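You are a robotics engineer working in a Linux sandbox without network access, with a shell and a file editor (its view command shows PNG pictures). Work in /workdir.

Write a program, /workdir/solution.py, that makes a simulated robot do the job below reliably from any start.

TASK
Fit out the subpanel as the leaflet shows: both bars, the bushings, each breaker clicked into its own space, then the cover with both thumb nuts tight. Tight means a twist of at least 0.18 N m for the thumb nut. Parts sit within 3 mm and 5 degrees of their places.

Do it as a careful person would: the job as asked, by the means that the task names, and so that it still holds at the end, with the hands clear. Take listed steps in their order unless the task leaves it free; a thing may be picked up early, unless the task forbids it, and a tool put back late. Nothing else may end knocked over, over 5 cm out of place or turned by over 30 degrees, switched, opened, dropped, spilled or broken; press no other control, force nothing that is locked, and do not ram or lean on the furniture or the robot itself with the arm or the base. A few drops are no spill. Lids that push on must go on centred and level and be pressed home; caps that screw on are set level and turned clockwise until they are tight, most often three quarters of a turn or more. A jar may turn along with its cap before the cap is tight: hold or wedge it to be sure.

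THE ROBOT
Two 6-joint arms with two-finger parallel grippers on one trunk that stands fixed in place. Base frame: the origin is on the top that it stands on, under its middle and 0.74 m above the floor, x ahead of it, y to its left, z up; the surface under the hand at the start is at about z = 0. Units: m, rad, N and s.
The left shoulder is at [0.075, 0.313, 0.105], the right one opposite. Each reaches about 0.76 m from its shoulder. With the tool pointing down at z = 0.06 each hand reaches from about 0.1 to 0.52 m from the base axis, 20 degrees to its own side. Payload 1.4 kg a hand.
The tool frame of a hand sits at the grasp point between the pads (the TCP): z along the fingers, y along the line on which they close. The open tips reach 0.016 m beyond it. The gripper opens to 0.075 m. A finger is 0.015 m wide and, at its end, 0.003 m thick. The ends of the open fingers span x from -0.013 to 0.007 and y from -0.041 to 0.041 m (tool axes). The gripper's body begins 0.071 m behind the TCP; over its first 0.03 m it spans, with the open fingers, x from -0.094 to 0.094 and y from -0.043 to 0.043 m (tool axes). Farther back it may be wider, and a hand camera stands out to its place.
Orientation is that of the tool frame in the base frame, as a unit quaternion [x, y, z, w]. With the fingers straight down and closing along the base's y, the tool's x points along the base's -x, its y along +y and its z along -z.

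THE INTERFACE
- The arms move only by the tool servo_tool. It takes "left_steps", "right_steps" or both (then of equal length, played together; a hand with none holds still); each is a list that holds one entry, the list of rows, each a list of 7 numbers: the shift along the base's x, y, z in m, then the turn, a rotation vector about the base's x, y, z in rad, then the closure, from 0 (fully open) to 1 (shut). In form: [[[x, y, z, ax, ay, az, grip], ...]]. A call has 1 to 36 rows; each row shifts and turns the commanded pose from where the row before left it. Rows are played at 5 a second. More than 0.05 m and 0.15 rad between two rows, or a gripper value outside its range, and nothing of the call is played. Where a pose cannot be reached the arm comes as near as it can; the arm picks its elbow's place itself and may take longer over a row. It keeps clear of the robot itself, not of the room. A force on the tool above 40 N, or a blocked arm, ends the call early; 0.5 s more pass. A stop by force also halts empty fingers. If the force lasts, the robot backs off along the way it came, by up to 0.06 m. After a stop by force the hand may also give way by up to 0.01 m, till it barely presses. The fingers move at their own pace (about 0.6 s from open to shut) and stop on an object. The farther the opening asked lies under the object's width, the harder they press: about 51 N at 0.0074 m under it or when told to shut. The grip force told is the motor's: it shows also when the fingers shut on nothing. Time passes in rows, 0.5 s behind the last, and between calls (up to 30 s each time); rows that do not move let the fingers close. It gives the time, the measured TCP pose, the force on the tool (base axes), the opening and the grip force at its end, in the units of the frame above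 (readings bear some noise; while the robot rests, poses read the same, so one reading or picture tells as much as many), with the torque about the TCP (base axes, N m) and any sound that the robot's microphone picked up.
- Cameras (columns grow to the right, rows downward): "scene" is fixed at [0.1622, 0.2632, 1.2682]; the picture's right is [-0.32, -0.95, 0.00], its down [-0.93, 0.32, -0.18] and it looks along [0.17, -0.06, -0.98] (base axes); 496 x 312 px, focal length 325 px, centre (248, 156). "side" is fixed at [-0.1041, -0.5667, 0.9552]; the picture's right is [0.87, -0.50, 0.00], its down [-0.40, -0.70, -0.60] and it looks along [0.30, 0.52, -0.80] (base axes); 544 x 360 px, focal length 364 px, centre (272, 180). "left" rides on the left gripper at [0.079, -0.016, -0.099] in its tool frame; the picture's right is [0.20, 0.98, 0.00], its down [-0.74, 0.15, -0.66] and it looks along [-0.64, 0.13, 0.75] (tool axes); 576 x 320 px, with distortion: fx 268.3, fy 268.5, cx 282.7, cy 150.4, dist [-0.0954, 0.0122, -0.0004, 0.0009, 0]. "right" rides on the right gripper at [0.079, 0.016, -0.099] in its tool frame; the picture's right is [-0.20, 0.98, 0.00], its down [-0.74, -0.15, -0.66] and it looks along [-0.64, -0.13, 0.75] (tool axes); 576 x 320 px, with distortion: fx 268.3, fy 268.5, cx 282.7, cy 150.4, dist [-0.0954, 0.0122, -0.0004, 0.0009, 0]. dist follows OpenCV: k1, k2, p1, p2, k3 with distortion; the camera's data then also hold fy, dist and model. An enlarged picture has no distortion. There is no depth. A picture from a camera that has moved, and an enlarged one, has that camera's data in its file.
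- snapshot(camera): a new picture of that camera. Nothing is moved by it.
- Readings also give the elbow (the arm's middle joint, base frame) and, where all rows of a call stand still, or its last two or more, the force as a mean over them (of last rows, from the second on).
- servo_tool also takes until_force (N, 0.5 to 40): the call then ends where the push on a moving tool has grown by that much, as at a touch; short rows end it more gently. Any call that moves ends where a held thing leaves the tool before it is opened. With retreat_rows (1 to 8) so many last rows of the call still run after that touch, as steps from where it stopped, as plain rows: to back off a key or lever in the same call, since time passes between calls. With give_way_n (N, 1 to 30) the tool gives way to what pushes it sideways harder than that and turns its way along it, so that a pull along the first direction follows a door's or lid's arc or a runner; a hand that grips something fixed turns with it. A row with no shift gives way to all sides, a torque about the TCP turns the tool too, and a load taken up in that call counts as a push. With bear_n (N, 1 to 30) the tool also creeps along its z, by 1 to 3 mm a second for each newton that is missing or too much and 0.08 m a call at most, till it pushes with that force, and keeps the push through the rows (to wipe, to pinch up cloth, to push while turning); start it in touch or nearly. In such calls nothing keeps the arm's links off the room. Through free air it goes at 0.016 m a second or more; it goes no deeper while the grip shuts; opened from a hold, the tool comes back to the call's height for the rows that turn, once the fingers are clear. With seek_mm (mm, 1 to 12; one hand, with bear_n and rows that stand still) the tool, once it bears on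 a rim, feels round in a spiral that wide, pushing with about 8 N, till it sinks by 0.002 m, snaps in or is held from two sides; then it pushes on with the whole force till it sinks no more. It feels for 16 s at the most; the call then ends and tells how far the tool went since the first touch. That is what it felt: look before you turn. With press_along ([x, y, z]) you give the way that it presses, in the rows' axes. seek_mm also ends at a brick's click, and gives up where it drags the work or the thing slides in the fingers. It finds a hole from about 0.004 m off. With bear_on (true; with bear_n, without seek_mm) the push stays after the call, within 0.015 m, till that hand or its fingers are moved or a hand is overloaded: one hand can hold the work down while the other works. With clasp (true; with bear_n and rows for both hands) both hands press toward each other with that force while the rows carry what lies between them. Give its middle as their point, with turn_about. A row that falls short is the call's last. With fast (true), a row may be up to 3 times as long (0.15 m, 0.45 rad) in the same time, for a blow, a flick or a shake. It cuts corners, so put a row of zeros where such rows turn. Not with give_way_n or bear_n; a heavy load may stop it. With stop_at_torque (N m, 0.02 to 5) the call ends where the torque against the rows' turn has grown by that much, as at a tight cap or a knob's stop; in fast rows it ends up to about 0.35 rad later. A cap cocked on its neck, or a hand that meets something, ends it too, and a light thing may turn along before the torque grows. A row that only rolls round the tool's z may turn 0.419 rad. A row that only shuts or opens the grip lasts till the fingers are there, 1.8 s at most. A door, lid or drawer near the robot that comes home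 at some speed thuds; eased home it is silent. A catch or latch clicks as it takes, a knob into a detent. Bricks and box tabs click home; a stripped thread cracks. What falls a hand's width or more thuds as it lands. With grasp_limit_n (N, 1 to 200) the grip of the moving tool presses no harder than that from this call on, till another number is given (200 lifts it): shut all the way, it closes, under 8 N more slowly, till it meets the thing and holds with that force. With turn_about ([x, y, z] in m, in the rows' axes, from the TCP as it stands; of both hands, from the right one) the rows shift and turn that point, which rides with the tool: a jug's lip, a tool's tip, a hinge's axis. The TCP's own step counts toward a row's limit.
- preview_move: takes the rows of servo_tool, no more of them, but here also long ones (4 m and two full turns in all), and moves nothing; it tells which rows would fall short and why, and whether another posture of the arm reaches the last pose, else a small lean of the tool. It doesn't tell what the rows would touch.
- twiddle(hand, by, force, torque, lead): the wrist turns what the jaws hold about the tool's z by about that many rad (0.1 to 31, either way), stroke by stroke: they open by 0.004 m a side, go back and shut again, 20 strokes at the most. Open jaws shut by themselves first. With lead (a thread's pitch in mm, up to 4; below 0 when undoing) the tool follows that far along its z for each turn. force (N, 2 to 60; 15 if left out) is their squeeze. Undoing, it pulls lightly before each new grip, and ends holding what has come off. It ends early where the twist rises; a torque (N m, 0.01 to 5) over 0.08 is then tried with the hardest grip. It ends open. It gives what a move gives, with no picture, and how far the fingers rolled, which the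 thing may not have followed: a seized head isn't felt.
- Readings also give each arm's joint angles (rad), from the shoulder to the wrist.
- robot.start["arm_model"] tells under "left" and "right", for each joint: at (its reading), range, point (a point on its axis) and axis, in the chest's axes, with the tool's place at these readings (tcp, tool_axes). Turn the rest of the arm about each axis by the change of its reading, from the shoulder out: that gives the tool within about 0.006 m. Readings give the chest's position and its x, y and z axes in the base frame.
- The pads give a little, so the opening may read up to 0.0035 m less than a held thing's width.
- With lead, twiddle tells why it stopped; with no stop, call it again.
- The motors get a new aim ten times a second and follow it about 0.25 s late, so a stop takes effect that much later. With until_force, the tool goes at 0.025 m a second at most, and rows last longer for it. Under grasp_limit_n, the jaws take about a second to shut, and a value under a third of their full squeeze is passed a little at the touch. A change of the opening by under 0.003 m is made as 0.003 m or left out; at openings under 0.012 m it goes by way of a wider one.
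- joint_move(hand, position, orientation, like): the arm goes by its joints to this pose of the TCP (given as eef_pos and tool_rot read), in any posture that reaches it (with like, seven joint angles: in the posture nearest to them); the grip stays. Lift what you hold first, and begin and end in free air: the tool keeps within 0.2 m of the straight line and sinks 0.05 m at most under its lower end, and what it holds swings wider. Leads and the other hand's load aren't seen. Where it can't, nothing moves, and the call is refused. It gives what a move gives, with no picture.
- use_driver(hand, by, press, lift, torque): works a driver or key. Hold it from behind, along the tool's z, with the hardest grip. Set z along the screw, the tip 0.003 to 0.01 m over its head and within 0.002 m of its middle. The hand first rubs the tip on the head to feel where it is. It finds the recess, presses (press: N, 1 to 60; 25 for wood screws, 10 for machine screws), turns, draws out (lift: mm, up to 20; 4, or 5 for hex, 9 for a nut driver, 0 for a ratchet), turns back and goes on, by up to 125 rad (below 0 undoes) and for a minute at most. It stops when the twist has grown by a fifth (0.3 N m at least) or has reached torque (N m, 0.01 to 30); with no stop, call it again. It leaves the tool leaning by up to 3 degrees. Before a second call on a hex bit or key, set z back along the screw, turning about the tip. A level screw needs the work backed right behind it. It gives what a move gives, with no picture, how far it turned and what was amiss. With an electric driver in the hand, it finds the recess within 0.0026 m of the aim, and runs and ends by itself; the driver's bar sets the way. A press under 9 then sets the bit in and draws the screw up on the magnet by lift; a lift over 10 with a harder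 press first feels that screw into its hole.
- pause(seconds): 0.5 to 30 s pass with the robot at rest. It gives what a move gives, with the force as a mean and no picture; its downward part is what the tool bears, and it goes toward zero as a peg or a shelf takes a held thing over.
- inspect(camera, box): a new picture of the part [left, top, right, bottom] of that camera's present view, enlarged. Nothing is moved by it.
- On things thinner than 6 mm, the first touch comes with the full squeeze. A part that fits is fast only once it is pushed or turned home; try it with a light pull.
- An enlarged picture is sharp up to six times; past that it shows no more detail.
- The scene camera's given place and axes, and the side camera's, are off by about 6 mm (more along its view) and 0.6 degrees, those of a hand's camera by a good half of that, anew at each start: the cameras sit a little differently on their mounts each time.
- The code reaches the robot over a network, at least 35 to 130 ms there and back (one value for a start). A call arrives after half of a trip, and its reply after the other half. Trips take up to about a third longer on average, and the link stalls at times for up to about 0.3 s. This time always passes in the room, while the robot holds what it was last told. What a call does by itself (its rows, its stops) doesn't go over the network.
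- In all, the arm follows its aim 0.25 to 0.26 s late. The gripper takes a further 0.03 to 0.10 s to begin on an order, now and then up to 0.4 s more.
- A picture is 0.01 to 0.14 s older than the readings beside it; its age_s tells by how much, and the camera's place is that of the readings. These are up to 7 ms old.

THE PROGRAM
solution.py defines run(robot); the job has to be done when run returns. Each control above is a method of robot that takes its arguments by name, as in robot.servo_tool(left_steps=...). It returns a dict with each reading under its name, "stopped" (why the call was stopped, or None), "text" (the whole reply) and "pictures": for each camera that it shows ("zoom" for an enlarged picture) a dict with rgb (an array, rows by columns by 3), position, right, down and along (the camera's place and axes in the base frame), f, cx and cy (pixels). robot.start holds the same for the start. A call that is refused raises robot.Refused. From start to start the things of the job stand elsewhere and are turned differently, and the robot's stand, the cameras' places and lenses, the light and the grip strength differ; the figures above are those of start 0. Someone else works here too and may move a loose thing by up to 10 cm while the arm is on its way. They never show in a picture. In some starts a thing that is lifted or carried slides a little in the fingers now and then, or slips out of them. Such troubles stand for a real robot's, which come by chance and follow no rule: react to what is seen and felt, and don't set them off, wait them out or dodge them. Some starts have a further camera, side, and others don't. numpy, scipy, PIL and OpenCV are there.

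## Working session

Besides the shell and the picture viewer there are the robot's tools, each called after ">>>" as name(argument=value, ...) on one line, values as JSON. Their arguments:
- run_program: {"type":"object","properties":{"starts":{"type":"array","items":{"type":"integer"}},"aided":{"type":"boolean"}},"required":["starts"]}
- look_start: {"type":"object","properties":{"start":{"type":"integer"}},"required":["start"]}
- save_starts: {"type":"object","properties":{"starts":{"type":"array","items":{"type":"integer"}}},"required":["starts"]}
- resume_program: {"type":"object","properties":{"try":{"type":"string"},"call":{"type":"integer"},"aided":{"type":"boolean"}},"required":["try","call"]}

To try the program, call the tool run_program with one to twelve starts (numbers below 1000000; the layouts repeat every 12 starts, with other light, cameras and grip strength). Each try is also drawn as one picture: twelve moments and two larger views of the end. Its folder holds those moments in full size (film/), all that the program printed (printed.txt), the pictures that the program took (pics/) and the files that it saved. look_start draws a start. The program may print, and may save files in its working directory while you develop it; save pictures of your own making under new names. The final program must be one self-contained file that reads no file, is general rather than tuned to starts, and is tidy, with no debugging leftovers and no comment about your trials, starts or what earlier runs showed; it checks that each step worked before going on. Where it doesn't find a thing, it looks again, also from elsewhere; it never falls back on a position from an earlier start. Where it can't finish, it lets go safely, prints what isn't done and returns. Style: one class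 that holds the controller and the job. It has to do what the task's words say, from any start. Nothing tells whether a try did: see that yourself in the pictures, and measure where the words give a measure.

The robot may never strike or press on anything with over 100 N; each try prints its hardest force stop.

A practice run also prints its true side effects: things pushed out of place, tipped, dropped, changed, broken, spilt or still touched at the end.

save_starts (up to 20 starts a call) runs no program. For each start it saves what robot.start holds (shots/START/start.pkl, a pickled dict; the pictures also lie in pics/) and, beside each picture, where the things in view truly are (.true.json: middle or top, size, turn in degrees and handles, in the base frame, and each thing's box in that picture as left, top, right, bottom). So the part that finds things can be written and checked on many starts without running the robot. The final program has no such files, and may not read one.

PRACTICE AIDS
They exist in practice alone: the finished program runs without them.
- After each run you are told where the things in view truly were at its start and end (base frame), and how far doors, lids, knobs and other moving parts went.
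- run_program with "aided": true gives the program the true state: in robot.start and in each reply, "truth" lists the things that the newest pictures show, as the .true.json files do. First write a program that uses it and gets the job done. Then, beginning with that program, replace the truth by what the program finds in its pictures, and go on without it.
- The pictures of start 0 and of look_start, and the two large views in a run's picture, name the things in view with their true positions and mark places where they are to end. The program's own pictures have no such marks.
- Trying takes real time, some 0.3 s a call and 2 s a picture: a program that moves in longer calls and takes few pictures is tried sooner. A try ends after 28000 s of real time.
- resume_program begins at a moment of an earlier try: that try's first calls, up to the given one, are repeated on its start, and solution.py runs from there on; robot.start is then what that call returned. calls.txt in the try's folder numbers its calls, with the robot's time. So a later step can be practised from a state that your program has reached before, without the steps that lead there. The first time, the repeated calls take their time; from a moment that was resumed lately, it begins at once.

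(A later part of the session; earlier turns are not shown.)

```bash
cd /workdir; cat src/g_move.py
```

```text
    # ------------------------------------------------------------ room to move

    def other(self, a):
        return self.arms[a is self.arms[0]]

    def obstacles(self, skip=None):
        return ([(t.kind.shape, self.place_of(t), BYSTANDERS.get(t.kind.name, 0)) for t in self.things
                 if t is not skip and (t.parent is None or t.parent is self.box)]
                + [(FOOT, a.plate, 0) for a in self.arms])

    def over_slats(self, points):
        i, j = np.moveaxis(np.rint((points[..., :2] - TABLE_CORNER) / CELL).astype(int).clip(0, np.array(TABLE_CELLS) - 1), -1, 0)
        return np.hypot(self.to_slats[i, j], np.maximum(points[..., 2] - 0.012, 0))

    def leeway(self, a, postures, gap, beside=None):
        """For postures of an arm, how far it stays from where the robot's guard against itself would hold it back."""
        b = self.other(a)
        read = [[arm.plate] + links(arm.plate, q - bend(arm.plate, q, self.x[arm.slot]))
                for arm, q in ((a, postures), (b, self.posture(b) if beside is None else beside))]
        return from_guard(a.name, gap, *read)

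    def room(self, a, postures, gap, skip=None, beside=None, most=0.025, tight=False):
        """For postures of an arm, the least room that is left round it, and the height of its lowest point.

        The thing named by skip is left out, whether it lies or is held; beside is the other arm's posture.
        """
        frames, b, leeway = self.skeleton(a, postures), self.other(a), self.leeway(a, postures, gap, beside)
        local, needs = hand_points(a.name, gap, tight)
        points, bodies, own = apply(frames[6], local), capsules(frames), as_room(leeway)
        if a.held and a.held is not skip:
            skin = apply(a.held.T, a.held.kind.skin)
            own = np.minimum(own, (from_capsules(apply(frames[6], skin), bodies[:3] + POLE) - 0.02 * norm(skin, axis=1)).min(1))
            points, needs = np.concatenate([points, apply(frames[6], skin)], 1), np.r_[needs, 0.02 * norm(skin, axis=1)]
        lowest = (points[..., 2] - needs).min(1)
        balls = [(p + t * (q - p), radius + 0.008) for p, q, radius in bodies[3:] for t in (0.33, 0.67, 1)]
        points = np.concatenate([points, np.stack([p for p, _ in balls], 1)], 1)
        needs = np.r_[needs, [radius for _, radius in balls]]
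        theirs = self.skeleton(b, self.posture(b) if beside is None else beside)
        theirs = capsules(theirs)[2:] + [(theirs[5][:3, 3], theirs[6][:3, 3], 0.11)]
        around = np.minimum(from_capsules(points, theirs) - 0.005 - needs, 3 * (points[..., 2] - needs))
        if skip is None or skip.kind.name != "cover":
            around = np.minimum(around, self.over_slats(points) - needs)
        return np.min([own, around.min(1), clearance(self.obstacles(skip), points, needs, most)], 0), lowest

    def nearest(self, a, T):
        """The posture that brings the tool to a place, leaning from the pose as far as the joints need it."""
        offsets, q = self.x[a.slot][OFFSETS], inverse(a.base, T)[0]
        low, high = JOINT_LOW + offsets + [0.05, 0.05, 0.45, 0.05, 0.05, 0.05], upper_limits(q[2]) + offsets - 0.05
        if (q > low).all() and (q < high).all():
            return q
        return least_squares(lambda q: untwist(inv(T) @ forward(a.base, q)) * np.repeat([60, 1], 3),
                             q.clip(low + 0.01, high - 0.01), bounds=(low, high), max_nfev=30).x

    def over(self, a, T, height, gap):
        """A posture some height over a tool pose, and farther from the arm's base if there is more room there."""
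        out = (T[:3, 3] - a.plate[:3, 3]) * [1, 1, 0]
        Q = np.array([self.nearest(a, shifted(T, height * way_out(T) + step * MM * out / norm(out))) for step in (0, 10, 20, 35)])
        return Q[self.room(a, Q, gap, beside=self.parking(self.other(a)), most=3 * MM)[0].round(5).argmax()]

    def clear_way(self, a, corners, gap):
        """Postures along straight lines between some, if they keep clear of everything and, far from the ends, high."""
        way = np.vstack([corners[0]] + [np.linspace(p, q, int(np.abs(q - p).max() / 0.025) + 2)[1:] for p, q in zip(corners, corners[1:])])
        T = forward(a.base, way)
        gone = np.r_[0, np.cumsum(norm(np.diff(T[:, :3, 3], axis=0), axis=1) + 0.05 * norm(np.diff(way, axis=0), axis=1))]
        i = np.unique(np.r_[np.searchsorted(gone, np.arange(0, gone[-1], 0.012)), len(way) - 1])
        room, lowest = self.room(a, way[i], gap)
        from_ends = np.array([gone[i], gone[-1] - gone[i]])
        need_room = np.minimum(room[[0, -1], None] - 0.002 - 0.3 * np.maximum(room[[0, -1], None], 0) + 0.12 * from_ends, 0.015).min(0)
        need_height = np.minimum(lowest[[0, -1], None] - 0.012 + 0.45 * from_ends, 0.078).min(0)
        return way if (room >= need_room).all() and (lowest >= need_height).all() else None

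    def held_back(self, a, postures):
        """How many of some postures in a row are still ahead where the robot would hold the arm back, if it would.

        The last one may be missed by a little, and by more from afar, where the preview is less exact.
        """
        if self.leeway(a, postures, a.gap).min() < 0.02:
            text = self.robot.preview_move(**self.rows(a, [a.read] + [self.reading_for(a, q) for q in postures]))["text"]
            short = re.search(r"row (\d+): the arm would meet[^;]*; short by ([\d.]+) m", text)
            allowed = 0.003 + 0.02 * distance(self.tool(a), forward(a.base, postures[-1]))[0]
            if short and (int(short[1]) < len(postures) or float(short[2]) > allowed):
                return len(postures) + 1 - int(short[1])

    def route(self, a, goal, gap, onward=()):
        """A clear way to a posture, from which the arm can go onward: straight, lifted at the ends, or higher up."""
        ends, rng = (self.posture(a), goal), self.rng
        if self.room(a, goal[None], gap)[0][0] < -2 * MM:
            raise RuntimeError(f"the {a.name} arm has no room where it is to go")
        first, last = ([q] + [self.nearest(a, shifted(forward(a.base, q), dz * UP)) for dz in (0.025, 0.05, 0.08)] for q in ends)
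        trials = [first[:i] + last[:j][::-1] for i, j in ((1, 1), (2, 2), (3, 3), (4, 4), (1, 3), (3, 1), (2, 4), (4, 2))]
        for share, i, j in [(share, i, j) for share in (0.4, 1) for i, j in ((3, 3), (1, 1), (4, 4), (1, 4), (4, 1))]:
            raised = [q + share * (np.r_[q[0], RAISED, 0, q[5]] - q) for q in (first[i - 1], last[j - 1])]
            trials.append(first[:i] + raised + last[:j][::-1])
        for _ in range(60):
            i, j = rng.integers(1, 5, 2)
            middle = (ends[0] + ends[1]) / 2
            raised = [np.r_[q[0], RAISED, 0, q[5]] + rng.normal(size=6) * [0.3, 0.3, 0.3, 0.3, 0.3, 0.5]
                      for q in (ends if rng.random() < 0.6 else [middle])]
            trials.append(first[:i] + [q.clip(JOINT_LOW + 0.17, JOINT_HIGH - 0.17) for q in raised] + last[:j][::-1])
        for corners in trials:
            way = self.clear_way(a, corners, gap)
            if way is not None:
                held_back = self.held_back(a, np.vstack([way[::1 + len(way) // 28], goal, *onward]))
                if held_back is None:
                    return way
                if held_back <= len(onward) + 1:
                    break
        raise RuntimeError(f"the {a.name} arm finds no clear way")

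    # ------------------------------------------------------------ moving

    @staticmethod
    def rows(a, poses):
        grip = float(np.clip(1 - a.opening / OPEN, 0, 1))
        return {a.name + "_steps": [[[*map(float, B[:3, 3] - A[:3, 3]), *map(float, rotvec(B @ inv(A))), grip]
                                     for A, B in zip(poses, poses[1:])]]}

    def play(self, a, poses, origin=None, **options):
        """Lead the tool through poses, as its readings go. Tells why it was stopped, if it was.

        The rows start from the last reading, which makes up for how far the tool had trailed, or from an origin.
        """
        poses = [a.read if origin is None else origin, *poses]
        for first in range(0, len(poses) - 1, 36):
            self.read(self.robot.servo_tool(**self.rows(a, poses[first:first + 37]), **options))
            if self.reply["stopped"]:
                break
        return self.reply["stopped"]

    def reading_for(self, a, q):
        """What the tool's pose reads when the joints truly stand at q."""
        learnt = self.x[a.slot]
        return forward(a.plate, q - bend(a.plate, q - bend(a.plate, q, learnt), learnt))

    def travel(self, a, goal, opening=None, alone=False, onward=()):
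        """Go to a posture by a clear way, after the other arm has made room."""
        b = self.other(a)
        if not alone and np.abs(self.posture(b) - self.parking(b)).max() > 0.15:
            self.travel(b, self.parking(b), alone=True)
        if opening is not None and opening < a.opening - 0.003:
            if self.room(a, np.tile(self.posture(a), (16, 1)), np.linspace(opening, a.gap, 16))[0].min() < 2 * MM:
                self.travel(a, self.parking(a))
            self.set_fingers(a, opening)
        way = self.route(a, goal, a.gap if opening is None else opening, onward)
        a.opening = a.opening if opening is None or a.gap < opening else opening
        T = forward(a.base, way)
        effort = np.r_[0, np.cumsum(np.max([norm(np.diff(T[:, :3, 3], axis=0), axis=1) / 0.042, norm(rotvec(T[1:] @ inv(T[:-1])), axis=1) / 0.13,
                                            np.abs(np.diff(way, axis=0)).max(1) / 0.16], 0) + 1e-9)]
        rows = int(effort[-1]) + 5
        pace = np.minimum(np.minimum(np.arange(rows), np.arange(rows)[::-1]) * 0.3 + 0.2, 1)
        at = np.cumsum(pace) / pace.sum() * effort[-1]
        poses = [self.reading_for(a, q) for q in np.array([np.interp(at, effort, column) for column in way.T]).T]
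        stopped = self.play(a, poses)
        if stopped or distance(a.read, poses[-1])[0] > 0.025:
            a.astray = not stopped
            raise RuntimeError(f"the {a.name} arm was held up on its way: {stopped}")
        if opening is not None and opening != a.opening:
            self.set_fingers(a, opening)

    @staticmethod
    def parking(a, swing=1.9):
        return np.r_[np.sign(a.plate[1, 3]) * swing, RAISED, 0, 0]

    def reading_at(self, a, T):
        return self.reading_for(a, inverse(a.base, T @ inv(twist(self.x[a.slot][LOCAL])))[0])

    def glide(self, a, T, speed=0.06, **options):
        """Move the tool straight to a true pose nearby. Tells why it was stopped, if it was."""
        goal = self.reading_at(a, T)
        shift, angle = distance(a.read, goal)
        rows = int(max(shift / (0.2 * speed), angle / (60 * speed))) + 1
        return self.play(a, [between(a.read, goal, (i + 1) / rows) for i in range(rows)], **options)

    def settle(self, a, T, within=0.6 * MM, tries=4, speed=0.06, **options):
        """Bring the tool to a true pose nearby, through free air, and make up for the joints' friction."""
        for left in range(tries, 0, -1):
            shift, angle = distance(self.tool(a), T)
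            if shift < within and angle < 0.3 + 0.5 * within / MM:
                break
            stopped = self.glide(a, T, speed, **options)
            miss = max(np.divide(distance(self.tool(a), T), (0.009, 3)))
            if stopped or miss > (2.4 if left == tries else 1):
                a.astray = not stopped
                raise RuntimeError(f"the {a.name} hand was held up: {stopped}")

    def aim_anew(self, a):
        """Bring an arm's command, which has run away from the arm, back to close by where it is."""
        shifts = np.array([(0, 0, 0.02), (0, 0, 0), *(grid(20, 20) + 0.015 * UP)])
        Q = np.array([self.nearest(a, shifted(self.tool(a), shift)) for shift in shifts])
        for q in Q[np.argsort(-self.room(a, Q, a.gap, most=0.01)[0], kind="stable")]:
            T = self.reading_for(a, q)
            with suppress(self.robot.Refused):
                self.read(self.robot.joint_move(hand=a.name, position=T[:3, 3].tolist(), like=list(self.reply[a.name + "_joint angles"]),
                                                orientation=Rotation.from_matrix(T[:3, :3]).as_quat().tolist()))
                a.astray = False
                return
        raise RuntimeError(f"the {a.name} arm is stuck")

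    def set_fingers(self, a, opening, **options):
        a.opening = opening
        self.play(a, [a.read], **options)

    # ------------------------------------------------------------ planning how a thing gets to its place

    def strain(self, a, thing, places, grasps, exact=True, slack=0.0, banned=(), lift=LIFT, tight=False):
        """The cost of holding a thing at places by grasps; only the exact one heeds what is in the way.

        Banned are pairs of an arm and a tool pose that have failed.
        """
        tools = np.array(places)[:, None] @ np.array([g.G for g in grasps]).reshape(-1, 4, 4)
        q, lifted, margin = self.reach(a, tools, lift)
        cost = np.where(margin > -0.02 * slack, 0.35 * np.exp(-np.maximum(margin, 0) / 0.15), np.inf)
        for T in [T for b, T in banned if b is a]:
            cost[(norm(tools[..., :3, 3] - T[:3, 3], axis=-1) < 0.012) & (norm(tools[..., :3, :3] - T[:3, :3], axis=(2, 3)) < 0.22)] = np.inf
        which, parked = np.isfinite(cost), self.parking(self.other(a))
        if exact and which.any():
            openings = np.broadcast_to([g.opening for g in grasps], cost.shape)[which]
            q, lifted = q[which], lifted[which]
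            room = np.concatenate([np.minimum(self.room(a, q[i], openings[i], thing, parked, 0.012, tight)[0],
                                              as_room(self.leeway(a, lifted[i], openings[i], parked)))
                                   for i in np.array_split(np.arange(len(q)), 1 + len(q) // 500)])
            cost[which] += np.where(room > -MM * slack, (1.5 + 1.5 * tight) * np.exp(-np.maximum(room, -0.01) / 0.003), np.inf)
        return cost

    def reach(self, a, tools, lift=LIFT):
        """Postures for tool poses and for a little higher up, and what the joints have to spare (rad)."""
        offsets = self.x[a.slot][OFFSETS]
        (q, margin), (lifted, above) = (inverse(a.base, T, offsets) for T in (tools, shifted(tools, lift * way_out(tools))))
        return q, lifted, np.minimum(margin - 0.055, above - 0.015)

    @staticmethod
    def tipped(grasps, tips):
        """Grasps turned by some angles about the pads, so that a thing that is let go drops onto a face."""
        return [NS(G=g.G @ mm(z=10) @ ry(tip) @ mm(z=-10), opening=g.opening, cost=(tip / 17) ** 2) for tip in tips for g in grasps]

    @staticmethod
    def present_grasp(thing):
        return NS(**{**vars(thing.grasp), "G": inv(thing.T), "odd": True, "cost": 0})

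    def first_grasps(self, thing, banned):
        """The grasps to plan with, and what it costs each arm to begin with each."""
        grasps, here = thing.kind.grasps, self.place_of(thing)
        if thing.parent is not None and thing.parent is not self.box:
            return grasps + [self.present_grasp(thing)], np.array([[np.inf] * len(grasps) + [0 if a is thing.parent else np.inf]
                                                                   for a in self.arms])

        begin = np.array([self.strain(a, thing, [here], grasps, banned=banned, tight=not thing.flat)[0] for a in self.arms])
        for a in self.arms if (begin + [g.cost for g in grasps]).min() > 1.5 else ():
            for g, strain in self.best_ways(a, thing, here, odd_grasps)[::5]:
                grasps, begin = grasps + [g], np.c_[begin, [strain if b is a else np.inf for b in self.arms]]
        return grasps, begin

    def free_spots(self, thing):
        """Spots on the table where a thing could be put down, with the cost of each. The cover may go on its stand."""
        cover, spots = thing.kind.name == "cover", grid(600, 20) + [0, self.box.T[1, 3], 0.01]
        radius = 0.09 if cover else norm((thing.kind.shape.corners - thing.kind.shape.centre)[:, :2], axis=1).max()
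        spots = spots[(spots[:, 0] > 0.05) & (spots[:, 0] < 0.53)]
        obstacles = self.obstacles(thing) + [(SLAB, self.place_of(t) * [[1], [1], [0], [1]] + np.diag([0, 0, 1, 0]), 0)
                                             for t in self.loose() if t is not thing and t.kind.name == "cover"]
        room = np.min([clearance(obstacles, spots[:, None], np.zeros(1), radius + 0.07), self.over_slats(spots) + cover,
                       from_capsules(spots, POLE), *[norm(spots - a.plate[:3, 3], axis=1) - 0.09 for a in self.arms]], 0) - radius
        picked = []
        for i in np.argsort(norm(spots - self.box.T[:3, 3], axis=1) / 10 - room):
            if room[i] > 0.015 and all(norm(spots[i] - spots[j]) > 0.045 for j in picked):
                picked.append(i)
        return spots[picked] * [1, 1, 0], 0.8 * np.exp(-room[picked] / 0.02)

    def room_round(self, thing, places):
        """How far, up to some millimetres, a thing would stay from all else at each of some places."""
        s, skin = thing.kind.shape, apply(np.array(places), thing.kind.skin)
        others = np.vstack([apply(self.place_of(t), t.kind.skin) for t in self.things if t is not thing and not t.lost])
        return np.min([clearance(self.obstacles(thing), skin, np.zeros(skin.shape[1]), 0.015), from_capsules(skin, POLE).min(1),
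                       clearance([(s, np.eye(4), 0)], apply(inv(np.array(places)), others), np.zeros(len(others)), 0.015)], 0)

    def stopovers(self, thing, ways, every_rest):
        """Poses on the table where a thing could change hands, their costs, and the rough strain of each arm and grasp."""
        k, here = thing.kind, self.place_of(thing)
        spots, costs = self.free_spots(thing)
        costs += 0.6 * (norm(spots - here[:3, 3], axis=1) + norm(spots - self.box.T[:3, 3], axis=1))
        handy = np.min([np.abs(norm(spots - a.plate[:3, 3], axis=1) - 0.36) for a in self.arms], 0)
        near = np.argsort(costs + 3 * handy)[:25 if every_rest else None]
        lying = max(k.rests, key=lambda rest: rest[2, :3] @ here[2, :3])
        rests = [rest for rest in k.rests if rest is k.rests[0] or rest is lying or every_rest]
        places = np.array([shifted(rz(yaw) @ rest, spots[i]) for rest in rests for i in near for yaw in range(0, 360, 15)])
        strains = np.full((len(rests), 24 * len(near), 2, len(ways)), np.inf)
        for rest, some, table in zip(rests, np.split(places, len(rests)), strains) if len(near) else ():
            slender = k.family == "bar" and abs(rest[2, 0]) > 0.9
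            above = [i for i, g in enumerate(ways) if self.above_table(rest @ g.G, g.opening) and not (slender and g.cost)]
            for n, a in enumerate(self.arms):
                table[:, n, above] = self.strain(a, thing, some, [ways[i] for i in above], False) + 0.1
        blocked = np.where(self.room_round(thing, places) < 0.012, np.inf, 0) if len(near) and k.name == "cover" else 0
        return places, np.tile(np.repeat(costs[near], 24), len(rests)) + blocked, strains.reshape(-1, 2, len(ways))

    def plan(self, thing, goals, banned=()):
        """The next carry on the cheapest way to one of the goals: arm, grasp, where to, and whether that is the goal.

        Arms and grasps change on the table. Only if need be, the thing is also turned onto other faces there.
        """
        grasps, begin = self.first_grasps(thing, banned)
        at_goals = np.array([[self.fitting_strain(a, thing, goal, grasps, banned) for a in self.arms] for goal in goals])
        if not np.isfinite(begin.min() + at_goals.min()):
            return None
        return (self.cheapest(thing, goals, grasps, begin, at_goals, banned, False)
                or self.cheapest(thing, goals, grasps, begin, at_goals, banned, True))

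    def cheapest(self, thing, goals, grasps, begin, at_goals, banned, every_rest):
        """The first carry of the best chain of carries. What is in the way is only worked out for the stopovers on it."""
        own = np.array([g.cost for g in grasps]) + 1
        ways = self.tipped(grasps, TIPS if every_rest else (0,))
        places, stay, strains = [], np.zeros(0), np.zeros((0, 2, len(ways)))
        if (begin + own + at_goals.min(0)).min() > 2.4:
            places, stay, strains = self.stopovers(thing, ways, every_rest)
        exact, regular = np.zeros(len(places), bool), np.where([g.odd for g in grasps], np.inf, own)

        def putting(table):
            return (table + [g.cost for g in ways]).reshape(*table.shape[:-1], len(ways) // len(grasps), len(grasps)).min(-2)

        take, put = strains[..., :len(grasps)] + regular, putting(strains)
        while exact.sum() < 200:
            onward, from_place = at_goals.min(0), np.full(len(places), np.inf)
            for _ in range(3 if len(places) else 0):
                from_place = stay + 0.025 * exact.sum() * ~exact + (take + onward).min((1, 2))
                onward = np.minimum(onward, (put + from_place[:, None, None]).min(0))
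            total, carries = begin + own + onward, []
            cost = total.min()
            if not np.isfinite(cost):
                break
            while len(carries) < 5 and (not carries or carries[-1][2] is not None):
                n, i = np.unravel_index(total.argmin(), total.shape)
                p = None if at_goals[:, n, i].min() <= onward[n, i] else (put[:, n, i] + from_place).argmin()
                carries.append((n, i, p))
                total = total if p is None else take[p] + onward
            unsure = [p for _, _, p in carries if p is not None and not exact[p]]
            if not unsure:
                n, i, p = carries[0]
                return NS(thing=thing, arm=self.arms[n], grasp=grasps[i], final=p is None, cost=cost,
                          place=goals[at_goals[:, n, i].argmin()] if p is None else places[p])
            for p in unsure:
                for n, a in enumerate(self.arms):
                    chosen = np.flatnonzero(np.isfinite(strains[p, n]))
                    strains[p, n, chosen] = self.strain(a, thing, [places[p]], [ways[i] for i in chosen], banned=banned)[0]
                exact[p], take[p], put[p] = True, strains[p, :, :len(grasps)] + regular, putting(strains[p])

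    def best_ways(self, a, thing, place, ways):
        """The easiest touches or odd grasps of a thing and their strains, by a random search that narrows down."""
        draws = self.rng.uniform(-1, 1, (6000, 8))
        for slack in (8, 4, 2, 1, 0):
            every = ways(thing.kind, place, draws)
            picks = [NS(G=g.pick, opening=g.opening) for g in every]
            strains = self.strain(a, thing, [place], picks, slack=slack, banned=self.banned, tight=not (thing.flat or slack > 3))[0]
            best = np.argsort(strains + [g.cost for g in every])[:min(60, np.isfinite(strains).sum())]
            if not len(best):
                break
            draws = np.repeat([every[i].draw for i in best], 25, 0)
            draws = (draws + self.rng.normal(size=draws.shape) * [3, 3, 1, 1, 0.7, 0, 1, 4] * (0.04 + 0.01 * slack)).clip(-1, 1)
        return [(every[i], strains[i]) for i in best[::2]]

    def plan_drag(self, thing):
        """The cheapest way to drag a thing to where it is easier to pick up: arm, touch and direction."""
        k, options = thing.kind, []
        shifts = np.array([length * rz(angle)[:3, 0] for length in (0.03, 0.06, 0.1) for angle in range(0, 360, 15)])
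        ways = np.array([[shifted(thing.T, share * shift) for share in np.linspace(0, 1, 7)] for shift in shifts])
        room = np.minimum(self.room_round(thing, ways.reshape(-1, 4, 4)), 4 * MM).reshape(len(shifts), -1)
        ways = ways[(room > room[:, :1] - 1.5 * MM).all(1)]
        if not len(ways):
            return None
        picks = np.min([(self.strain(a, thing, ways[:, -1], k.grasps) + [g.cost for g in k.grasps]).min(1) for a in self.arms], 0)
        awkward = np.min([np.abs(norm(ways[:, -1, :3, 3] - a.plate[:3, 3], axis=1) - 0.32) for a in self.arms], 0)
        ends = np.minimum(picks, 4) + 10 * awkward + 3 * norm(ways[:, -1, :3, 3] - thing.T[:3, 3], axis=1)
        ways, ends = ways[np.argsort(ends)[:12]], np.sort(ends)[:12]
        for a in self.arms:
            for touch, strain in self.best_ways(a, thing, thing.T, touches):
                along = self.strain(a, thing, ways[:, 2::2].reshape(-1, 4, 4), [touch]).reshape(len(ways), -1).max(1) + ends
                shift = (ways[along.argmin(), -1] - thing.T)[:3, 3]
                options.append(NS(arm=a, touch=touch, cost=touch.cost + strain + along.min(), direction=shift / norm(shift)))
        return min((option for option in options if np.isfinite(option.cost)), key=lambda option: option.cost, default=None)

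    @staticmethod
    def above_table(T, opening):
        points, needs = hand_points("left", opening)
        return (points @ T[2, :3] + T[2, 3] > needs).all()

    def fitting_strain(self, a, thing, goal, grasps, banned):
        """The cost of holding a thing in its place, or as near to it as the fingers can go."""
        cost = np.array([g.fitting for g in grasps])
        which = np.flatnonzero(np.isfinite(cost))
        short = np.array([self.held_short(thing.kind, grasps[i]) for i in which])
        raised = [NS(G=shifted(grasps[i].G, height * UP), opening=grasps[i].opening) for i, height in zip(which, short)]
        cost[which] += 40 * short + self.strain(a, thing, [goal], raised, slack=1.5 if thing is a.held else 0.5, banned=banned,
                                                lift=(ENTRY[thing.kind.family] + 3) * MM - short[:, None])[0]
        return cost

    @staticmethod
    def held_short(k, grasp):
        """How far above its seat a thing has to be let go, so that the fingers stay off the box's rim."""
        if k.name != "bushing" or grasp.axis != 0:
            return 0.0
        tips = apply(grasp.G, finger_points(0.032, 2 * MM))
        return (RIM + 3 - NOTCH_SEAT) * MM - tips[np.abs(tips[:, 1]) < 0.008, 2].min()
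```

```bash
cd /workdir; cat src/h_job.py | head -420
```

```text
    # ------------------------------------------------------------ getting to know the room

    def look(self, source, first=()):
        v = self.picture(source)
        self.check(v, first)
        if source is self.scene or self.lacking(STOCK):
            self.search(v)
        return v

    def lacking(self, names):
        """Whether a thing was lost from its place, or one of these kinds is still to be found."""
        return any(t.lost for t in self.things) or any(self.missing(name) for name in names if name != "carton")

    def survey(self, names):
        """Look over the table from above, with the arms out of the way, until these kinds are found."""
        for swing in [None] * (not self.busy) + [1.9, 0.6, 2.45, -0.3]:
            for a in self.arms if swing is not None else ():
                if not a.held and np.abs(self.posture(a) - self.parking(a, swing)).max() > 0.05:
                    self.travel(a, self.parking(a, swing), alone=True)
            v = self.look(self.scene)
            if swing == 1.9 and not any(a.held for a in self.arms):
                if not self.lacking(names):
                    self.note_backdrop(v)
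                elif self.backdrop is not None:
                    self.trace(v, KINDS[names[0]])
            if not self.lacking(names) or swing == 1.9 and self.box is not None and not self.busy:
                break

    def trace(self, v, k):
        """Look for a thing that has fallen where a scene picture shows something new, from several sides."""
        novel, patches = self.novelties(v, k, self.last_seen(k.name))
        best = NS(score=0.35)
        for patch in patches[:3]:
            if self.missing(k.name) and best.score < 0.8:
                views = [v] + self.look_over(on_level(v, patch.mean(0), 0.03), 3)
                if self.missing(k.name) and len(views) > 1:
                    v.T, shapes = self.eye(self.scene), [(t.kind.shape, self.place_of(t)) for t in self.things if not t.lost]
                    for each in views:
                        weigh_pixels(each, shapes, novel if each is v else None)
                    best = max(best, locate(views, shapes, k, patch, self.rng), key=lambda found: found.score)
        if self.missing(k.name) and best.score > 0.35:
            self.adopt(None, best)

    def last_seen(self, name):
        """Where on the table a thing of a kind was lost, or else the box stands."""
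        return next((t for t in self.things if t.lost and t.kind.name == name), self.box).T[:3, 3] * [1, 1, 0]

    def viewpoints(self, a, point, above=0.15):
        """Postures with plenty of room, from which a hand's camera sees a point some way (rad) above the fingers."""
        azimuth, rng = np.arctan2(*(point - a.base[:3, 3])[1::-1]), np.random.default_rng(1)
        Q = rng.uniform([azimuth - 0.9, -0.5, 0.9, 0.2, -0.8, -1.9], [azimuth + 0.9, 0.9, 2.2, 1.36, 0.8, 1.9], (30000, 6))
        x, y, z = apply(inv(forward(a.base, Q) @ a.lens), point[None])[:, 0].T
        Q = Q[(z > 0.2) & (z < 0.38) & (np.abs(x / z) < 0.35) & (np.abs(y / z + above) < 0.15 - (above - 0.15) / 4)
              & (np.abs(Q[:, 0] - 0.45 * np.sign(a.plate[1, 3])) < 1.95)][:200]
        if not len(Q):
            return Q
        room, lowest = self.room(a, Q, OPEN, beside=self.parking(self.other(a)), most=0.05)
        return Q[(room > 0.04) & (lowest > 0.12)]

    def calibrate(self, a, count):
        """Look at the box from very different postures, to learn where the hand and its camera truly are."""
        Q, used = self.viewpoints(a, apply(self.box.T, self.box.kind.shape.centre)), []
        for n in range(count):
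            far = np.min([norm((Q - q) * [1, 1.5, 1.5, 1.5, 1.5, 0.7], axis=1) for q in used], 0) if used else np.zeros(len(Q))
            used.append(Q[(far - 0.2 * np.abs(Q - self.posture(a)).max(1)).argmax()])
            self.travel(a, used[-1])
            self.look(a) if n > 1 else self.check(self.picture(a))

    def look_over(self, point, count=1):
        """Pictures of a point from above, and from some other sides, by the nearer free hand's camera."""
        for a in sorted(self.arms, key=lambda a: abs(norm(point - a.base[:3, 3]) - 0.38) + 0.1 * (norm(a.q - self.parking(a)) < 0.3)):
            Q, views = self.viewpoints(a, point, 0.3), []
            if len(Q) and not a.held:
                rays = (forward(a.base, Q) @ a.lens)[:, :3, 3] - point
                costs, rays = 2 * norm(rays, axis=1), rays / norm(rays, axis=1)[:, None]
                for _ in range(count):
                    i = (costs - 2 * rays[:, 2] + 0.15 * np.abs(Q - self.posture(a)).max(1)).argmin()
                    costs += 2 * np.maximum(0.6 - norm(rays - rays[i], axis=1), 0)
                    self.travel(a, Q[i], OPEN)
                    views.append(self.look(a))
                return views
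        return []

    def follow_hints(self, names):
        """Take a close look where things of these kinds may be, as long as they are missing."""
        for hint in sorted(self.hints, key=lambda h: -h.score)[:8]:
            if hint.kind.name in names and hint.kind.name not in BYSTANDERS and self.missing(hint.kind.name) and not hint.visited:
                hint.visited = True
                self.look_over(hint.T[:3, 3])

    def sweep(self, name):
        """Go over the table with the hands' cameras, from where a thing was last seen, until one of a kind is found."""
        start = self.last_seen(name)
        points = [p for p in grid(1600, 170) + start if -0.15 < p[0] < 0.72 and abs(p[1] - self.box.T[1, 3]) < 0.75]
        for point in sorted(points, key=lambda p: norm(p - start)):
            if not self.at_hand(name):
                self.look_over(point)
        hints = [hint for hint in self.hints if hint.kind.name == name and hint.close]
        if hints and not self.at_hand(name):
            self.hints.remove(hints[0])
            self.adopt(None, hints[0])

    def at_hand(self, name):
        """The things of a kind that are still to be fitted and whose places are known; those in the box go first."""
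        things = [t for t in self.things if t.kind.name == name and not t.lost and t.parent is not self.box]
        return [t for t in things if t.parent is None and not t.flat] or things

    # ------------------------------------------------------------ taking and putting down

    def hover(self, a, T, opening=None):
        self.travel(a, self.over(a, T, HOVER, a.gap if opening is None else opening), opening, onward=[self.nearest(a, T)])

    def rise(self, a, height=HOVER):
        T = self.tool(a)
        top = forward(a.base, self.over(a, T, height, a.gap))
        if norm(top[:3, 3] - T[:3, 3] - height * way_out(T)) > 5 * MM:
            self.settle(a, forward(a.base, self.nearest(a, shifted(T, 0.8 * LIFT * way_out(T)))), 5 * MM)
        self.settle(a, top, 5 * MM, speed=0.08)

    def corners_of(self, thing, grow=0.0):
        s = thing.kind.shape
        return apply(self.place_of(thing), s.corners + grow * np.sign(s.corners - s.centre))

    def as_planned(self, thing, planned):
        """Whether a thing lies about as a plan has it."""
        if thing.lost or thing not in self.things:
            raise RuntimeError(f"the {thing.kind.name} is not where it was")
        return max(np.divide(distance(thing.T, planned), (0.012, 10))) < 1

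    def approach(self, a, thing, G, opening):
        """Hover over a tool pose on a thing and look. Tells whether it lies as was thought, with room for the hand.

        The pose counts as failed until the caller takes that back.
        """
        planned = thing.T
        self.banned.append((a, thing.T @ G))
        self.hover(a, thing.T @ G, opening)
        self.fade(thing.slot, 1, spread(1, 1, 0, 0, 0, 1.5))
        self.look(a, [thing])
        if self.as_planned(thing, planned) and thing.kind.name != "cover":
            v = self.picture(a, self.corners_of(thing, 0.004))
            self.tell_from_twins(v, thing)
            self.observe(v, thing)
        if not self.as_planned(thing, planned):
            self.banned.pop()
            return False
        return (np.isfinite(self.strain(a, thing, [thing.T], [NS(G=G, opening=opening)], slack=1.0, tight=not thing.flat)).all()
                and not self.held_back(a, self.nearest(a, thing.T @ G)[None]))

    def drag(self, thing):
        """Draw a thing a short way over the table with a fingertip on its top, toward where it is easier to pick up.

        Tells whether there was a way to try it.
        """
        move = self.plan_drag(thing)
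        if move is None:
            return False
        a = move.arm
        if self.approach(a, thing, move.touch.G, move.touch.opening):
            before, T = thing.T, thing.T @ move.touch.G
            self.settle(a, shifted(T, LIFT * way_out(T)), 2.5 * MM, 2, until_force=22)
            self.settle(a, shifted(T, 0.004 * UP), 1.2 * MM, 3)
            self.glide(a, shifted(T, -0.004 * UP), 0.015, until_force=7)
            start, gone = self.tool(a), np.zeros(3)
            for _ in range(16):
                if norm(gone[:2]) < thing.kind.size / 2 and gone[2] > -3 * MM:
                    ahead = 3 * MM * move.direction * (a.force[2] > 6)
                    self.play(a, [shifted(a.read, ahead + np.clip(a.force[2] / 3 - 3.7, -2, 2) * MM * UP)])
                    gone = (self.tool(a) - start)[:3, 3]
            self.hand_over(thing, None, shifted(before, gone * [0.7, 0.7, 0]), lying_spread(thing.kind, 4, 10))
            self.play(a, [shifted(a.read, 0.008 * UP)])
            self.rise(a)
            self.look(a, [thing])
            if distance(thing.T, before)[0] > 3 * MM:
                self.banned.pop()
        return True

    def out_of_grasp(self, thing, strain=np.inf):
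        """Whether no hand can take a thing where it lies, with less than some strain."""
        return self.first_grasps(thing, self.banned)[1].min() >= strain

    def drag_out(self):
        """Drag out what lies where no hand can take it, while the empty box leaves the most room for that."""
        for thing in [t for t in self.loose() if t.kind.grasps and not t.lost]:
            for strain in [np.inf] + [0.7] * 11:
                if thing.lost or not (self.out_of_grasp(thing, strain) and self.drag(thing)):
                    break

    def take(self, a, thing, g):
        """Pick a thing up by a grasp, unless a close look shows that it lies otherwise. Tells whether it is held as planned."""
        if not self.approach(a, thing, g.pick, g.opening):
            return False
        k, T = thing.kind, thing.T @ g.pick
        for opening in np.minimum(g.opening + np.array([16, 10, 5]) * MM, OPEN) if k.name != "cover" else ():
            if self.room(a, self.nearest(a, T)[None], opening, thing)[0][0] > 3 * MM:
                a.opening = opening
                break
        self.settle(a, shifted(T, LIFT * way_out(T)), 2.5 * MM, 2, until_force=22)
        self.settle(a, shifted(T, 0.006 * way_out(T)), 1.5 * MM, 2, until_force=20)
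        self.settle(a, T, 1.0 * MM, 2)
        self.set_fingers(a, 0.0)
        if not g.width - 0.005 < a.gap < g.opening - 0.004:
            if not thing.flat:
                self.lose(thing)
            self.let_go(a, g)
            raise RuntimeError(f"the fingers did not close on the {k.name}")
        self.hand_over(thing, a, self.tool(a) @ inv(g.G), spread(*[0.1] * 6))
        self.loosen(thing, spread(2.5, 0.3, 2.5, 1, 7, 1) if g.odd else spread(1.3, 0.2, 1.6, 0.5, 0.8, 0.5))
        thing.grasp = g
        self.banned.pop()
        self.rise(a, 0.03)
        self.look_at_load(a)
        return max(np.divide(distance(thing.T, inv(g.G)), (0.005, 4))) < 1

    def holds(self, a):
        """Whether the fingers still have their thing between them."""
        if a.held and a.gap < a.held.grasp.width - 0.005:
            self.lose(a.held)
        return a.held is not None

    def look_at_load(self, a, v=None):
        """See how the thing in a hand sits; it may have slid in the fingers, which only a close picture can settle."""
        thing, close, before = a.held, v is None, a.held.T
        if not self.holds(a):
            raise RuntimeError(f"the {thing.kind.name} has left the fingers")
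        v = self.picture(a, self.corners_of(thing, 0.008)) if close else v
        self.loosen(thing, spread(0.4, 0.05, 0.4, 0.1, 0.5, 0.1))
        if close and self.tell_from_twins(v, thing):
            thing.grasp = NS(**{**vars(thing.grasp), "fitting": np.inf})
        H, place, s = self.sensitivity(v, thing), self.place_of(thing), thing.kind.shape
        L = np.kron(np.eye(2), self.tool(a)[:3, :3]) @ lever(apply(thing.T, s.centre) - [0, 0, 0.01])
        still, slid = (track(v, thing.kind, place, H @ self.P @ H.T + spread(*[0.2] * 6) + L @ doubt @ L.T)
                       for doubt in (0 * SLIDE, SLIDE))
        if slid.match > still.match + 0.1 and slid.count > 0.5 * still.count:
            if not close:
                return self.look_at_load(a)
            self.hand_over(thing, a, slid.T, spread(*[0.2] * 6))
            self.loosen(thing, spread(1.5, 0.2, 1.5, 0.5, 3, 0.5))
        self.observe(v, thing)
        if distance(thing.T, before)[1] > 25:
            raise RuntimeError(f"the {thing.kind.name} sits otherwise in the fingers")

    def let_go(self, a, grasp):
        self.set_fingers(a, grasp.opening)
        self.rise(a)

    def releases(self, a, places, slack, banned):
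        """The tool poses that set the thing in a hand down at places most easily, and their costs."""
        grasps, thing = self.tipped([self.present_grasp(a.held)], TIPS + (36, -36)), a.held
        costs = self.strain(a, thing, places, grasps, slack=slack, banned=banned) + [g.cost for g in grasps]
        if not np.isfinite(costs.min()):
            raise RuntimeError(f"there is no room to put the {thing.kind.name} down")
        tools = places @ np.array([g.G for g in grasps])[costs.argmin(1)]
        return shifted(tools, -apply(tools @ thing.T, thing.kind.shape.corners)[..., 2].min(1)[:, None] * UP), costs.min(1)

    def put_down(self, a, place):
        """Set the thing in a hand down on the table."""
        thing, T = a.held, self.releases(a, place[None], 1.0, self.banned)[0][0]
        self.banned.append((a, T))
        self.hover(a, T)
        self.look(a)
        self.look_at_load(a)
        T, stand = self.releases(a, place[None], 2.0, self.banned[:-1])[0][0], STAND * (thing.kind.name == "cover")
        if self.room_round(thing, [place])[0] < 3 * MM:
            raise RuntimeError(f"something lies where the {thing.kind.name} was to go")
        self.settle(a, shifted(T, (stand + 0.010) * UP), 2.0 * MM, 2)
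        self.settle(a, shifted(T, (stand + 0.003) * UP), 1.2 * MM, 2)
        self.glide(a, shifted(T, -1.0 * MM * UP), 0.02, until_force=10)
        self.banned.pop()
        doubt = 1.5 + distance(self.place_of(thing), place)[1] / 8
        self.hand_over(thing, None, settled(thing.kind, self.place_of(thing)), lying_spread(thing.kind, doubt, 1.3 * doubt))
        self.let_go(a, thing.grasp)

    def set_aside(self, a):
        """Put the thing in a hand down wherever it goes most easily."""
        spots, costs = self.free_spots(a.held)
        near = np.argsort(costs + np.abs(norm(spots - a.plate[:3, 3], axis=1) - 0.3))[:12]
        places = np.array([shifted(rz(yaw) @ rest, spots[i]) for i in near for rest in a.held.kind.rests for yaw in range(0, 360, 30)])
        height = apply(places, a.held.kind.shape.corners)[..., 2].max(1)
        blocked = 100 * (self.room_round(a.held, places) < 0.01)
        self.put_down(a, places[(self.releases(a, places, 0.0, self.banned)[1] + 20 * height + blocked).argmin()])

    def fetch(self, name, seats):
        """Get a thing of a kind into a hand, held so that it can go into one of its seats (box frame)."""
        for _ in range(14):
            goals, held = [self.box.T @ seat for seat in seats], [a.held for a in self.arms if a.held]
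            plans = [self.plan(t, goals, self.banned) for t in held or self.at_hand(name)]
            carry = min(filter(None, plans), key=lambda c: c.cost, default=None)
            if carry is None and held:
                self.set_aside(held[0].parent)
            elif carry is None:
                if not any(self.drag(t) for t in self.at_hand(name) if self.out_of_grasp(t)):
                    self.banned.clear()
                    raise RuntimeError(f"no way was found to fetch a {name}")
            elif held or self.take(carry.arm, carry.thing, carry.grasp):
                if carry.final:
                    return carry.arm, inv(self.box.T) @ carry.place
                self.put_down(carry.arm, carry.place)
        raise RuntimeError(f"the {name} did not get into a fitting grasp")

    # ------------------------------------------------------------ fitting things into the box

    def held_at(self, a, seat, height, aside=(0, 0)):
        """The tool pose that holds a thing some height over its seat, and aside from it (mm)."""
        return self.box.T @ mm(*aside, height) @ seat @ inv(a.held.T)

    def fitted(self, name, seat):
        """The thing that was let go in a seat, if any."""
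        return next((t for t in self.things if t.kind.name == name and t.parent is self.box and distance(t.seat, seat)[0] < 0.01), None)

    def misfit(self, thing, seat):
        """How far a thing is from a seat: shift (mm, box axes) and turn (degrees)."""
        T = inv(self.box.T) @ self.place_of(thing)
        return (T[:3, 3] - seat[:3, 3]) / MM, np.degrees(rotvec(T @ inv(seat)))

    def sight(self, a):
        """See the box and the thing in the hand in one picture."""
        v = self.picture(a)
        self.observe(v, self.box)
        self.look_at_load(a, v)

    def line_up(self, a, seat, entry):
        """Bring the thing in a hand to just over where it starts to enter its seat, clear of a neighbour."""
        aside = np.array([0, -5 if a.held.kind.cap else 0])
        lowest = self.held_at(a, seat, self.held_short(a.held.kind, a.held.grasp) / MM)
        self.banned.append((a, lowest))
        self.travel(a, self.over(a, self.held_at(a, seat, entry, aside), 0.025, a.gap), onward=[self.nearest(a, lowest)])
        self.banned.pop()
        self.sight(a)
        self.settle(a, self.held_at(a, seat, entry + 7, aside / 2), 2 * MM, 2, until_force=20)
        self.settle(a, self.held_at(a, seat, entry + 3.5), 1.2 * MM, 2)

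    def feel_height(self, a, error):
        """Learn from a touch that the thing in a hand is so much (mm) higher than was thought."""
        H = np.zeros((1, len(self.x)))
        H[0, a.held.slot][:3] = self.tool(a)[2, :3]
        self.loosen(a.held, spread(1, 0, 1, 0, 0, 0))
        self.sight(a)
        self.learn(H, np.array([error * MM]), H @ self.P @ H.T + (0.7 * MM) ** 2)

    def enter(self, a, seat, entry, height):
        """Lower the thing in a hand to a height (mm) over its seat; where it catches at the entry, try a little aside."""
        for aside in NUDGES:
            self.sight(a)
            self.settle(a, self.held_at(a, seat, entry + 2.7, aside), 0.6 * MM, 4)
            for force in (8, 10):
                self.glide(a, self.held_at(a, seat, height - 1, aside), 0.015, until_force=force)
                reached = self.misfit(a.held, seat)[0][2]
                if reached < height + 2:
                    return
            if reached < entry - 6:
                return
            if a.held.kind.family in ("bar", "nut") and aside is NUDGES[0]:
                self.feel_height(a, entry - reached)
            self.settle(a, self.held_at(a, seat, entry + 3), 1.5 * MM, 3)
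        raise RuntimeError(f"the {a.held.kind.name} does not go in")

    def press(self, a, force):
        """Press straight down up to a force or a snap, and ease off again. Tells whether it snapped."""
        for _ in range(12):
            stopped = self.play(a, [shifted(a.read, -2.5 * MM * UP)])
            if stopped or self.snapped or a.force[2] > force:
                break
        for _ in range(3):
            if a.force[2] > 5:
                self.play(a, [shifted(a.read, a.force[2] / 3.2 * MM * UP)])
        return self.snapped

    def sits(self, a, thing):
        """See whether a thing that was let go sits in its seat."""
        v = self.picture(a)
        self.observe(v, self.box)
        seen = self.observe(v, thing).seen
        shift, angles = self.misfit(thing, thing.seat)
        return bool(seen) and norm(shift) < 2.2 and norm(angles[:2 if thing.kind.name == "nut" else 3]) < 3.5

    def push_home(self, thing):
        """Press a thing down into its seat with fingertips. Tells by which arm."""
        options = [(touch.cost + strain, a, touch) for a in self.arms
                   for touch, strain in self.best_ways(a, thing, self.box.T @ mm(z=2) @ thing.seat, touches)]
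        if not options:
            raise RuntimeError(f"there is no room to press the {thing.kind.name} home")
        _, a, touch = min(options, key=lambda option: option[0])

        def tips(height):
            return self.box.T @ mm(z=height) @ thing.seat @ touch.G

        self.banned.append((a, tips(2)))
        self.hover(a, tips(2), touch.opening)
        self.sits(a, thing)
        self.settle(a, tips(self.misfit(thing, thing.seat)[0][2] + 6), 1.5 * MM, 3, until_force=20)
        self.glide(a, tips(-1), 0.015, until_force=15)
        self.press(a, 15)
        self.hand_over(thing, self.box, self.box.T @ thing.seat, spread(0.7, 0.7, 4, 3, 3, 1))
        self.rise(a)
        return a

    def install(self, a, seat):
        """Fit the thing in a hand into its seat and let go of it."""
        thing, k = a.held, a.held.kind
        entry, short = ENTRY[k.family], self.held_short(k, thing.grasp) / MM
        self.line_up(a, seat, entry)
        self.snapped = False
        self.enter(a, seat, entry, short + (k.name == "nut"))
        if not short and k.name != "nut" and not self.press(a, 33 if k.cap else 15) and k.cap:
            self.rise(a, 0.02)
            raise RuntimeError(f"the {k.name} did not click in")
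        thing.seat, thing.arm = seat, a
        self.hand_over(thing, self.box, self.box.T @ mm(z=short / 2) @ seat, spread(0.7, 0.7, 1.5 + short / 2, 1.5, 1.5, 1))
        self.let_go(a, thing.grasp)

    def make_sure(self, thing):
        """Check a thing that was just fitted, also from another side. What sits wrongly counts as loose again."""
        k, done = thing.kind, self.sits(thing.arm, thing)
        for _ in range(2):
            if not done and k.name == "bushing" and norm(self.misfit(thing, thing.seat)[0][:2]) < 3:
                done = self.sits(self.push_home(thing), thing)
        if not done and not k.cap:
            self.fade(thing.slot, 1, spread(1.5, 1.5, 1.5, 2, 2, 2))
```

```bash
cd /workdir; sed -n 420,600p src/h_job.py
```

```text
            self.fade(thing.slot, 1, spread(1.5, 1.5, 1.5, 2, 2, 2))
            views = self.look_over(self.place_of(thing)[:3, 3])
            seen = views and self.observe(self.picture(views[0].source, self.corners_of(thing, 0.02)), thing).seen
            if not (seen and self.sits(views[0].source, thing)):
                self.hand_over(thing, None, self.place_of(thing), spread(*[2] * 6))
                if not seen:
                    self.lose(thing)
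                raise RuntimeError(f"the {k.name} does not sit right")

    # ------------------------------------------------------------ screwing

    def stroke(self, nut, seat, grasp):
        """The arm that can turn a nut farthest at a time, the nut's pose in mid-stroke and half the stroke (degrees)."""
        places = seat @ rz(np.arange(0, 540, 6))
        costs = np.array([self.strain(a, nut, self.box.T @ places, [grasp])[:, 0] for a in self.arms])
        for half in range(13, 2, -1):
            sums = np.lib.stride_tricks.sliding_window_view(costs, 2 * half + 1, axis=1).sum(2)
            if np.isfinite(sums.min()):
                n, i = np.unravel_index(sums.argmin(), sums.shape)
                return self.arms[n], places[i + half], 6 * half
        raise RuntimeError("there is no room to turn the nut")

    def roll(self, a, centre, grasp, to, step, **options):
        """Turn a grasp about a nut's axis to some angle, in steps (degrees). Tells why it was stopped, if it was."""
        now = np.degrees(rotvec(inv(self.box.T @ centre) @ self.tool(a) @ inv(grasp.G))[2])
        tools = self.box.T @ centre @ rz(np.linspace(now, to, int(abs(to - now) / step) + 2)) @ grasp.G
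        origin, *poses = [self.reading_at(a, T) for T in tools]
        return self.play(a, poses, origin, **options)

    def screw(self, seat):
        """Run the nut on a post down with a light grip, and tighten it with the hardest one."""
        nut = self.fitted("nut", seat)
        grasp = min(nut.kind.grasps, key=lambda g: g.fitting)
        a, centre, half = self.stroke(nut, seat, grasp)
        self.hover(a, self.box.T @ centre @ rz(half) @ grasp.G, grasp.opening)
        self.observe(self.picture(a), self.box)
        T = self.box.T @ centre @ rz(half) @ grasp.G
        self.settle(a, shifted(T, 0.022 * UP), 1.5 * MM, 3)
        self.settle(a, shifted(T, 0.003 * UP), 1.5 * MM, 2, until_force=15)
        turned, firm, hard = 0, 0, False
        while firm < 2 and turned < 10 * 360:
            self.settle(a, T, 1.5 * MM, 2)
            self.set_fingers(a, 0.0 if hard else grasp.width - 0.004)
            if hard:
                stopped = self.roll(a, centre, grasp, max(half - 64, -half), 2, stop_at_torque=0.32 if turned < 8 * 360 else 0.24)
            else:
                stopped = self.roll(a, centre, grasp, -half, 13, stop_at_torque=0.12, fast=True)
            firm = firm + 1 if hard and stopped and "torque" in stopped else 0
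            turned += 60 if hard or stopped else 2 * half
            hard = bool(stopped) or turned > 6 * 360 and not hard
            self.set_fingers(a, grasp.opening)
            self.roll(a, centre, grasp, half, 13, fast=True)
        nut.seat = seat
        self.hand_over(nut, self.box, self.box.T @ mm(z=1) @ seat, spread(0.5, 0.5, 3, 1, 1, 1))
        self.rise(a)
        if firm < 2 or not self.sits(a, nut):
            raise RuntimeError("the nut is not tight")

    # ------------------------------------------------------------ the job

    def recover(self):
        """Get the hands up and clear after a step has gone wrong."""
        for a in self.arms:
            if a.astray:
                self.aim_anew(a)
            if not self.holds(a) and a.gap > a.opening + 1.5 * MM:
                self.set_fingers(a, min(a.gap + 0.012, OPEN))
            room, lowest = self.room(a, self.posture(a)[None], a.gap)
            if room[0] < 0.005 or lowest[0] < 0.07:
                self.glide(a, forward(a.base, self.nearest(a, shifted(self.tool(a), 0.03 * UP))))

    def persist(self, what, work, *arguments):
        """Try a piece of work until it is done. Tells whether it was."""
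        self.banned, deadline = [], self.reply["time_s"] + PATIENCE
        for attempt in range(20):
            if self.reply["time_s"] > deadline:
                break
            try:
                if attempt:
                    self.recover()
                work(*arguments)
                return True
            except (RuntimeError, np.linalg.LinAlgError, self.robot.Refused) as trouble:
                print(f"{what}: {str(trouble)[:110]}")
        return False

    def prepare(self):
        self.survey(STOCK)
        if self.box is None:
            raise RuntimeError("the box was not found")
        near = min(self.arms, key=lambda a: abs(a.base[1, 3] - self.box.T[1, 3]))
        self.calibrate(self.other(near), 6)
        self.calibrate(near, 8)
        self.busy = True
        if self.lacking(STOCK):
            self.survey(STOCK)
            self.follow_hints(STOCK)
        self.persist("getting at the things", self.drag_out)

    def fit_out(self, name, seats):
        thing = self.fitted(name, seats[0])
        if thing is None:
            self.survey([name])
            self.follow_hints([name])
            if not self.at_hand(name):
                self.sweep(name)
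            self.things = [t for t in self.things if not t.lost]
            self.install(*self.fetch(name, seats))
        else:
            self.hover(thing.arm, self.box.T @ thing.seat @ thing.grasp.G, thing.grasp.opening)
        self.make_sure(self.fitted(name, seats[0]))

    def withdraw(self):
        """Put down what the hands still hold, and swing the arms clear."""
        for a in self.arms:
            if a.held:
                self.set_aside(a)
        for a in self.arms:
            self.travel(a, self.parking(a), alone=True)

    def work(self):
        tasks = [("finding the things", self.prepare)]
        for name, seats in steps():
            tasks.append((f"fitting the {name}", self.fit_out, name, seats))
            if name == "nut":
                tasks.append(("tightening the nut", self.screw, mm(z=-THREAD) @ seats[0]))
        while tasks and self.persist(*tasks[0]):
            tasks.pop(0)
        self.persist("withdrawing", self.withdraw)
        print("Not done: " + ", ".join(task[0] for task in tasks) if tasks else "The subpanel is fitted out.")


ENTRY = {"bar": 10, "bushing": RIM - NOTCH_SEAT, "breaker": 11, "cover": POST_TOP - RIM, "nut": POST_TOP - RIM - 2 - THREAD}
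NUDGES = [[0, 0], [0, 0], [1.2, 0], [-1.2, 0], [0, -1.2], [0, 1.2], [1.7, 1.7], [-1.7, -1.7], [1.7, -1.7], [-1.7, 1.7]]
PATIENCE = 1500
SLIDE = spread(3, 0.1, 3, 0.3, 7, 0.3)


def steps():
    """The leaflet's steps: the kind of thing and the poses (box frame) in any of which it sits right."""
    def either_way(T):
        return [T @ rz(90), T @ rz(-90)]
    found = [("neutral bar", either_way(mm(BAR_X, BAR_Y, BAR_SEAT))), ("ground bar", either_way(mm(BAR_X, -BAR_Y, BAR_SEAT)))]
    found += [("bushing", either_way(mm(WALL_X, y, NOTCH_SEAT))) for y in NOTCHES]
    left = 4 * PITCH
    for colour in BREAKERS:
        width = PITCH * (2 if colour == "orange" else 1)
        found.append((colour + " breaker", [mm(RAIL_X, left - width / 2, RAIL_TOP)]))
        left -= width
    return found + [("cover", [mm(z=RIM)])] + [("nut", [mm(POST_X, y, RIM + 2 + THREAD) @ rz(yaw) for yaw in range(0, 360, 45)])
                                                for y in (POST_Y, -POST_Y)]


def run(robot):
    Fitter(robot).work()
```

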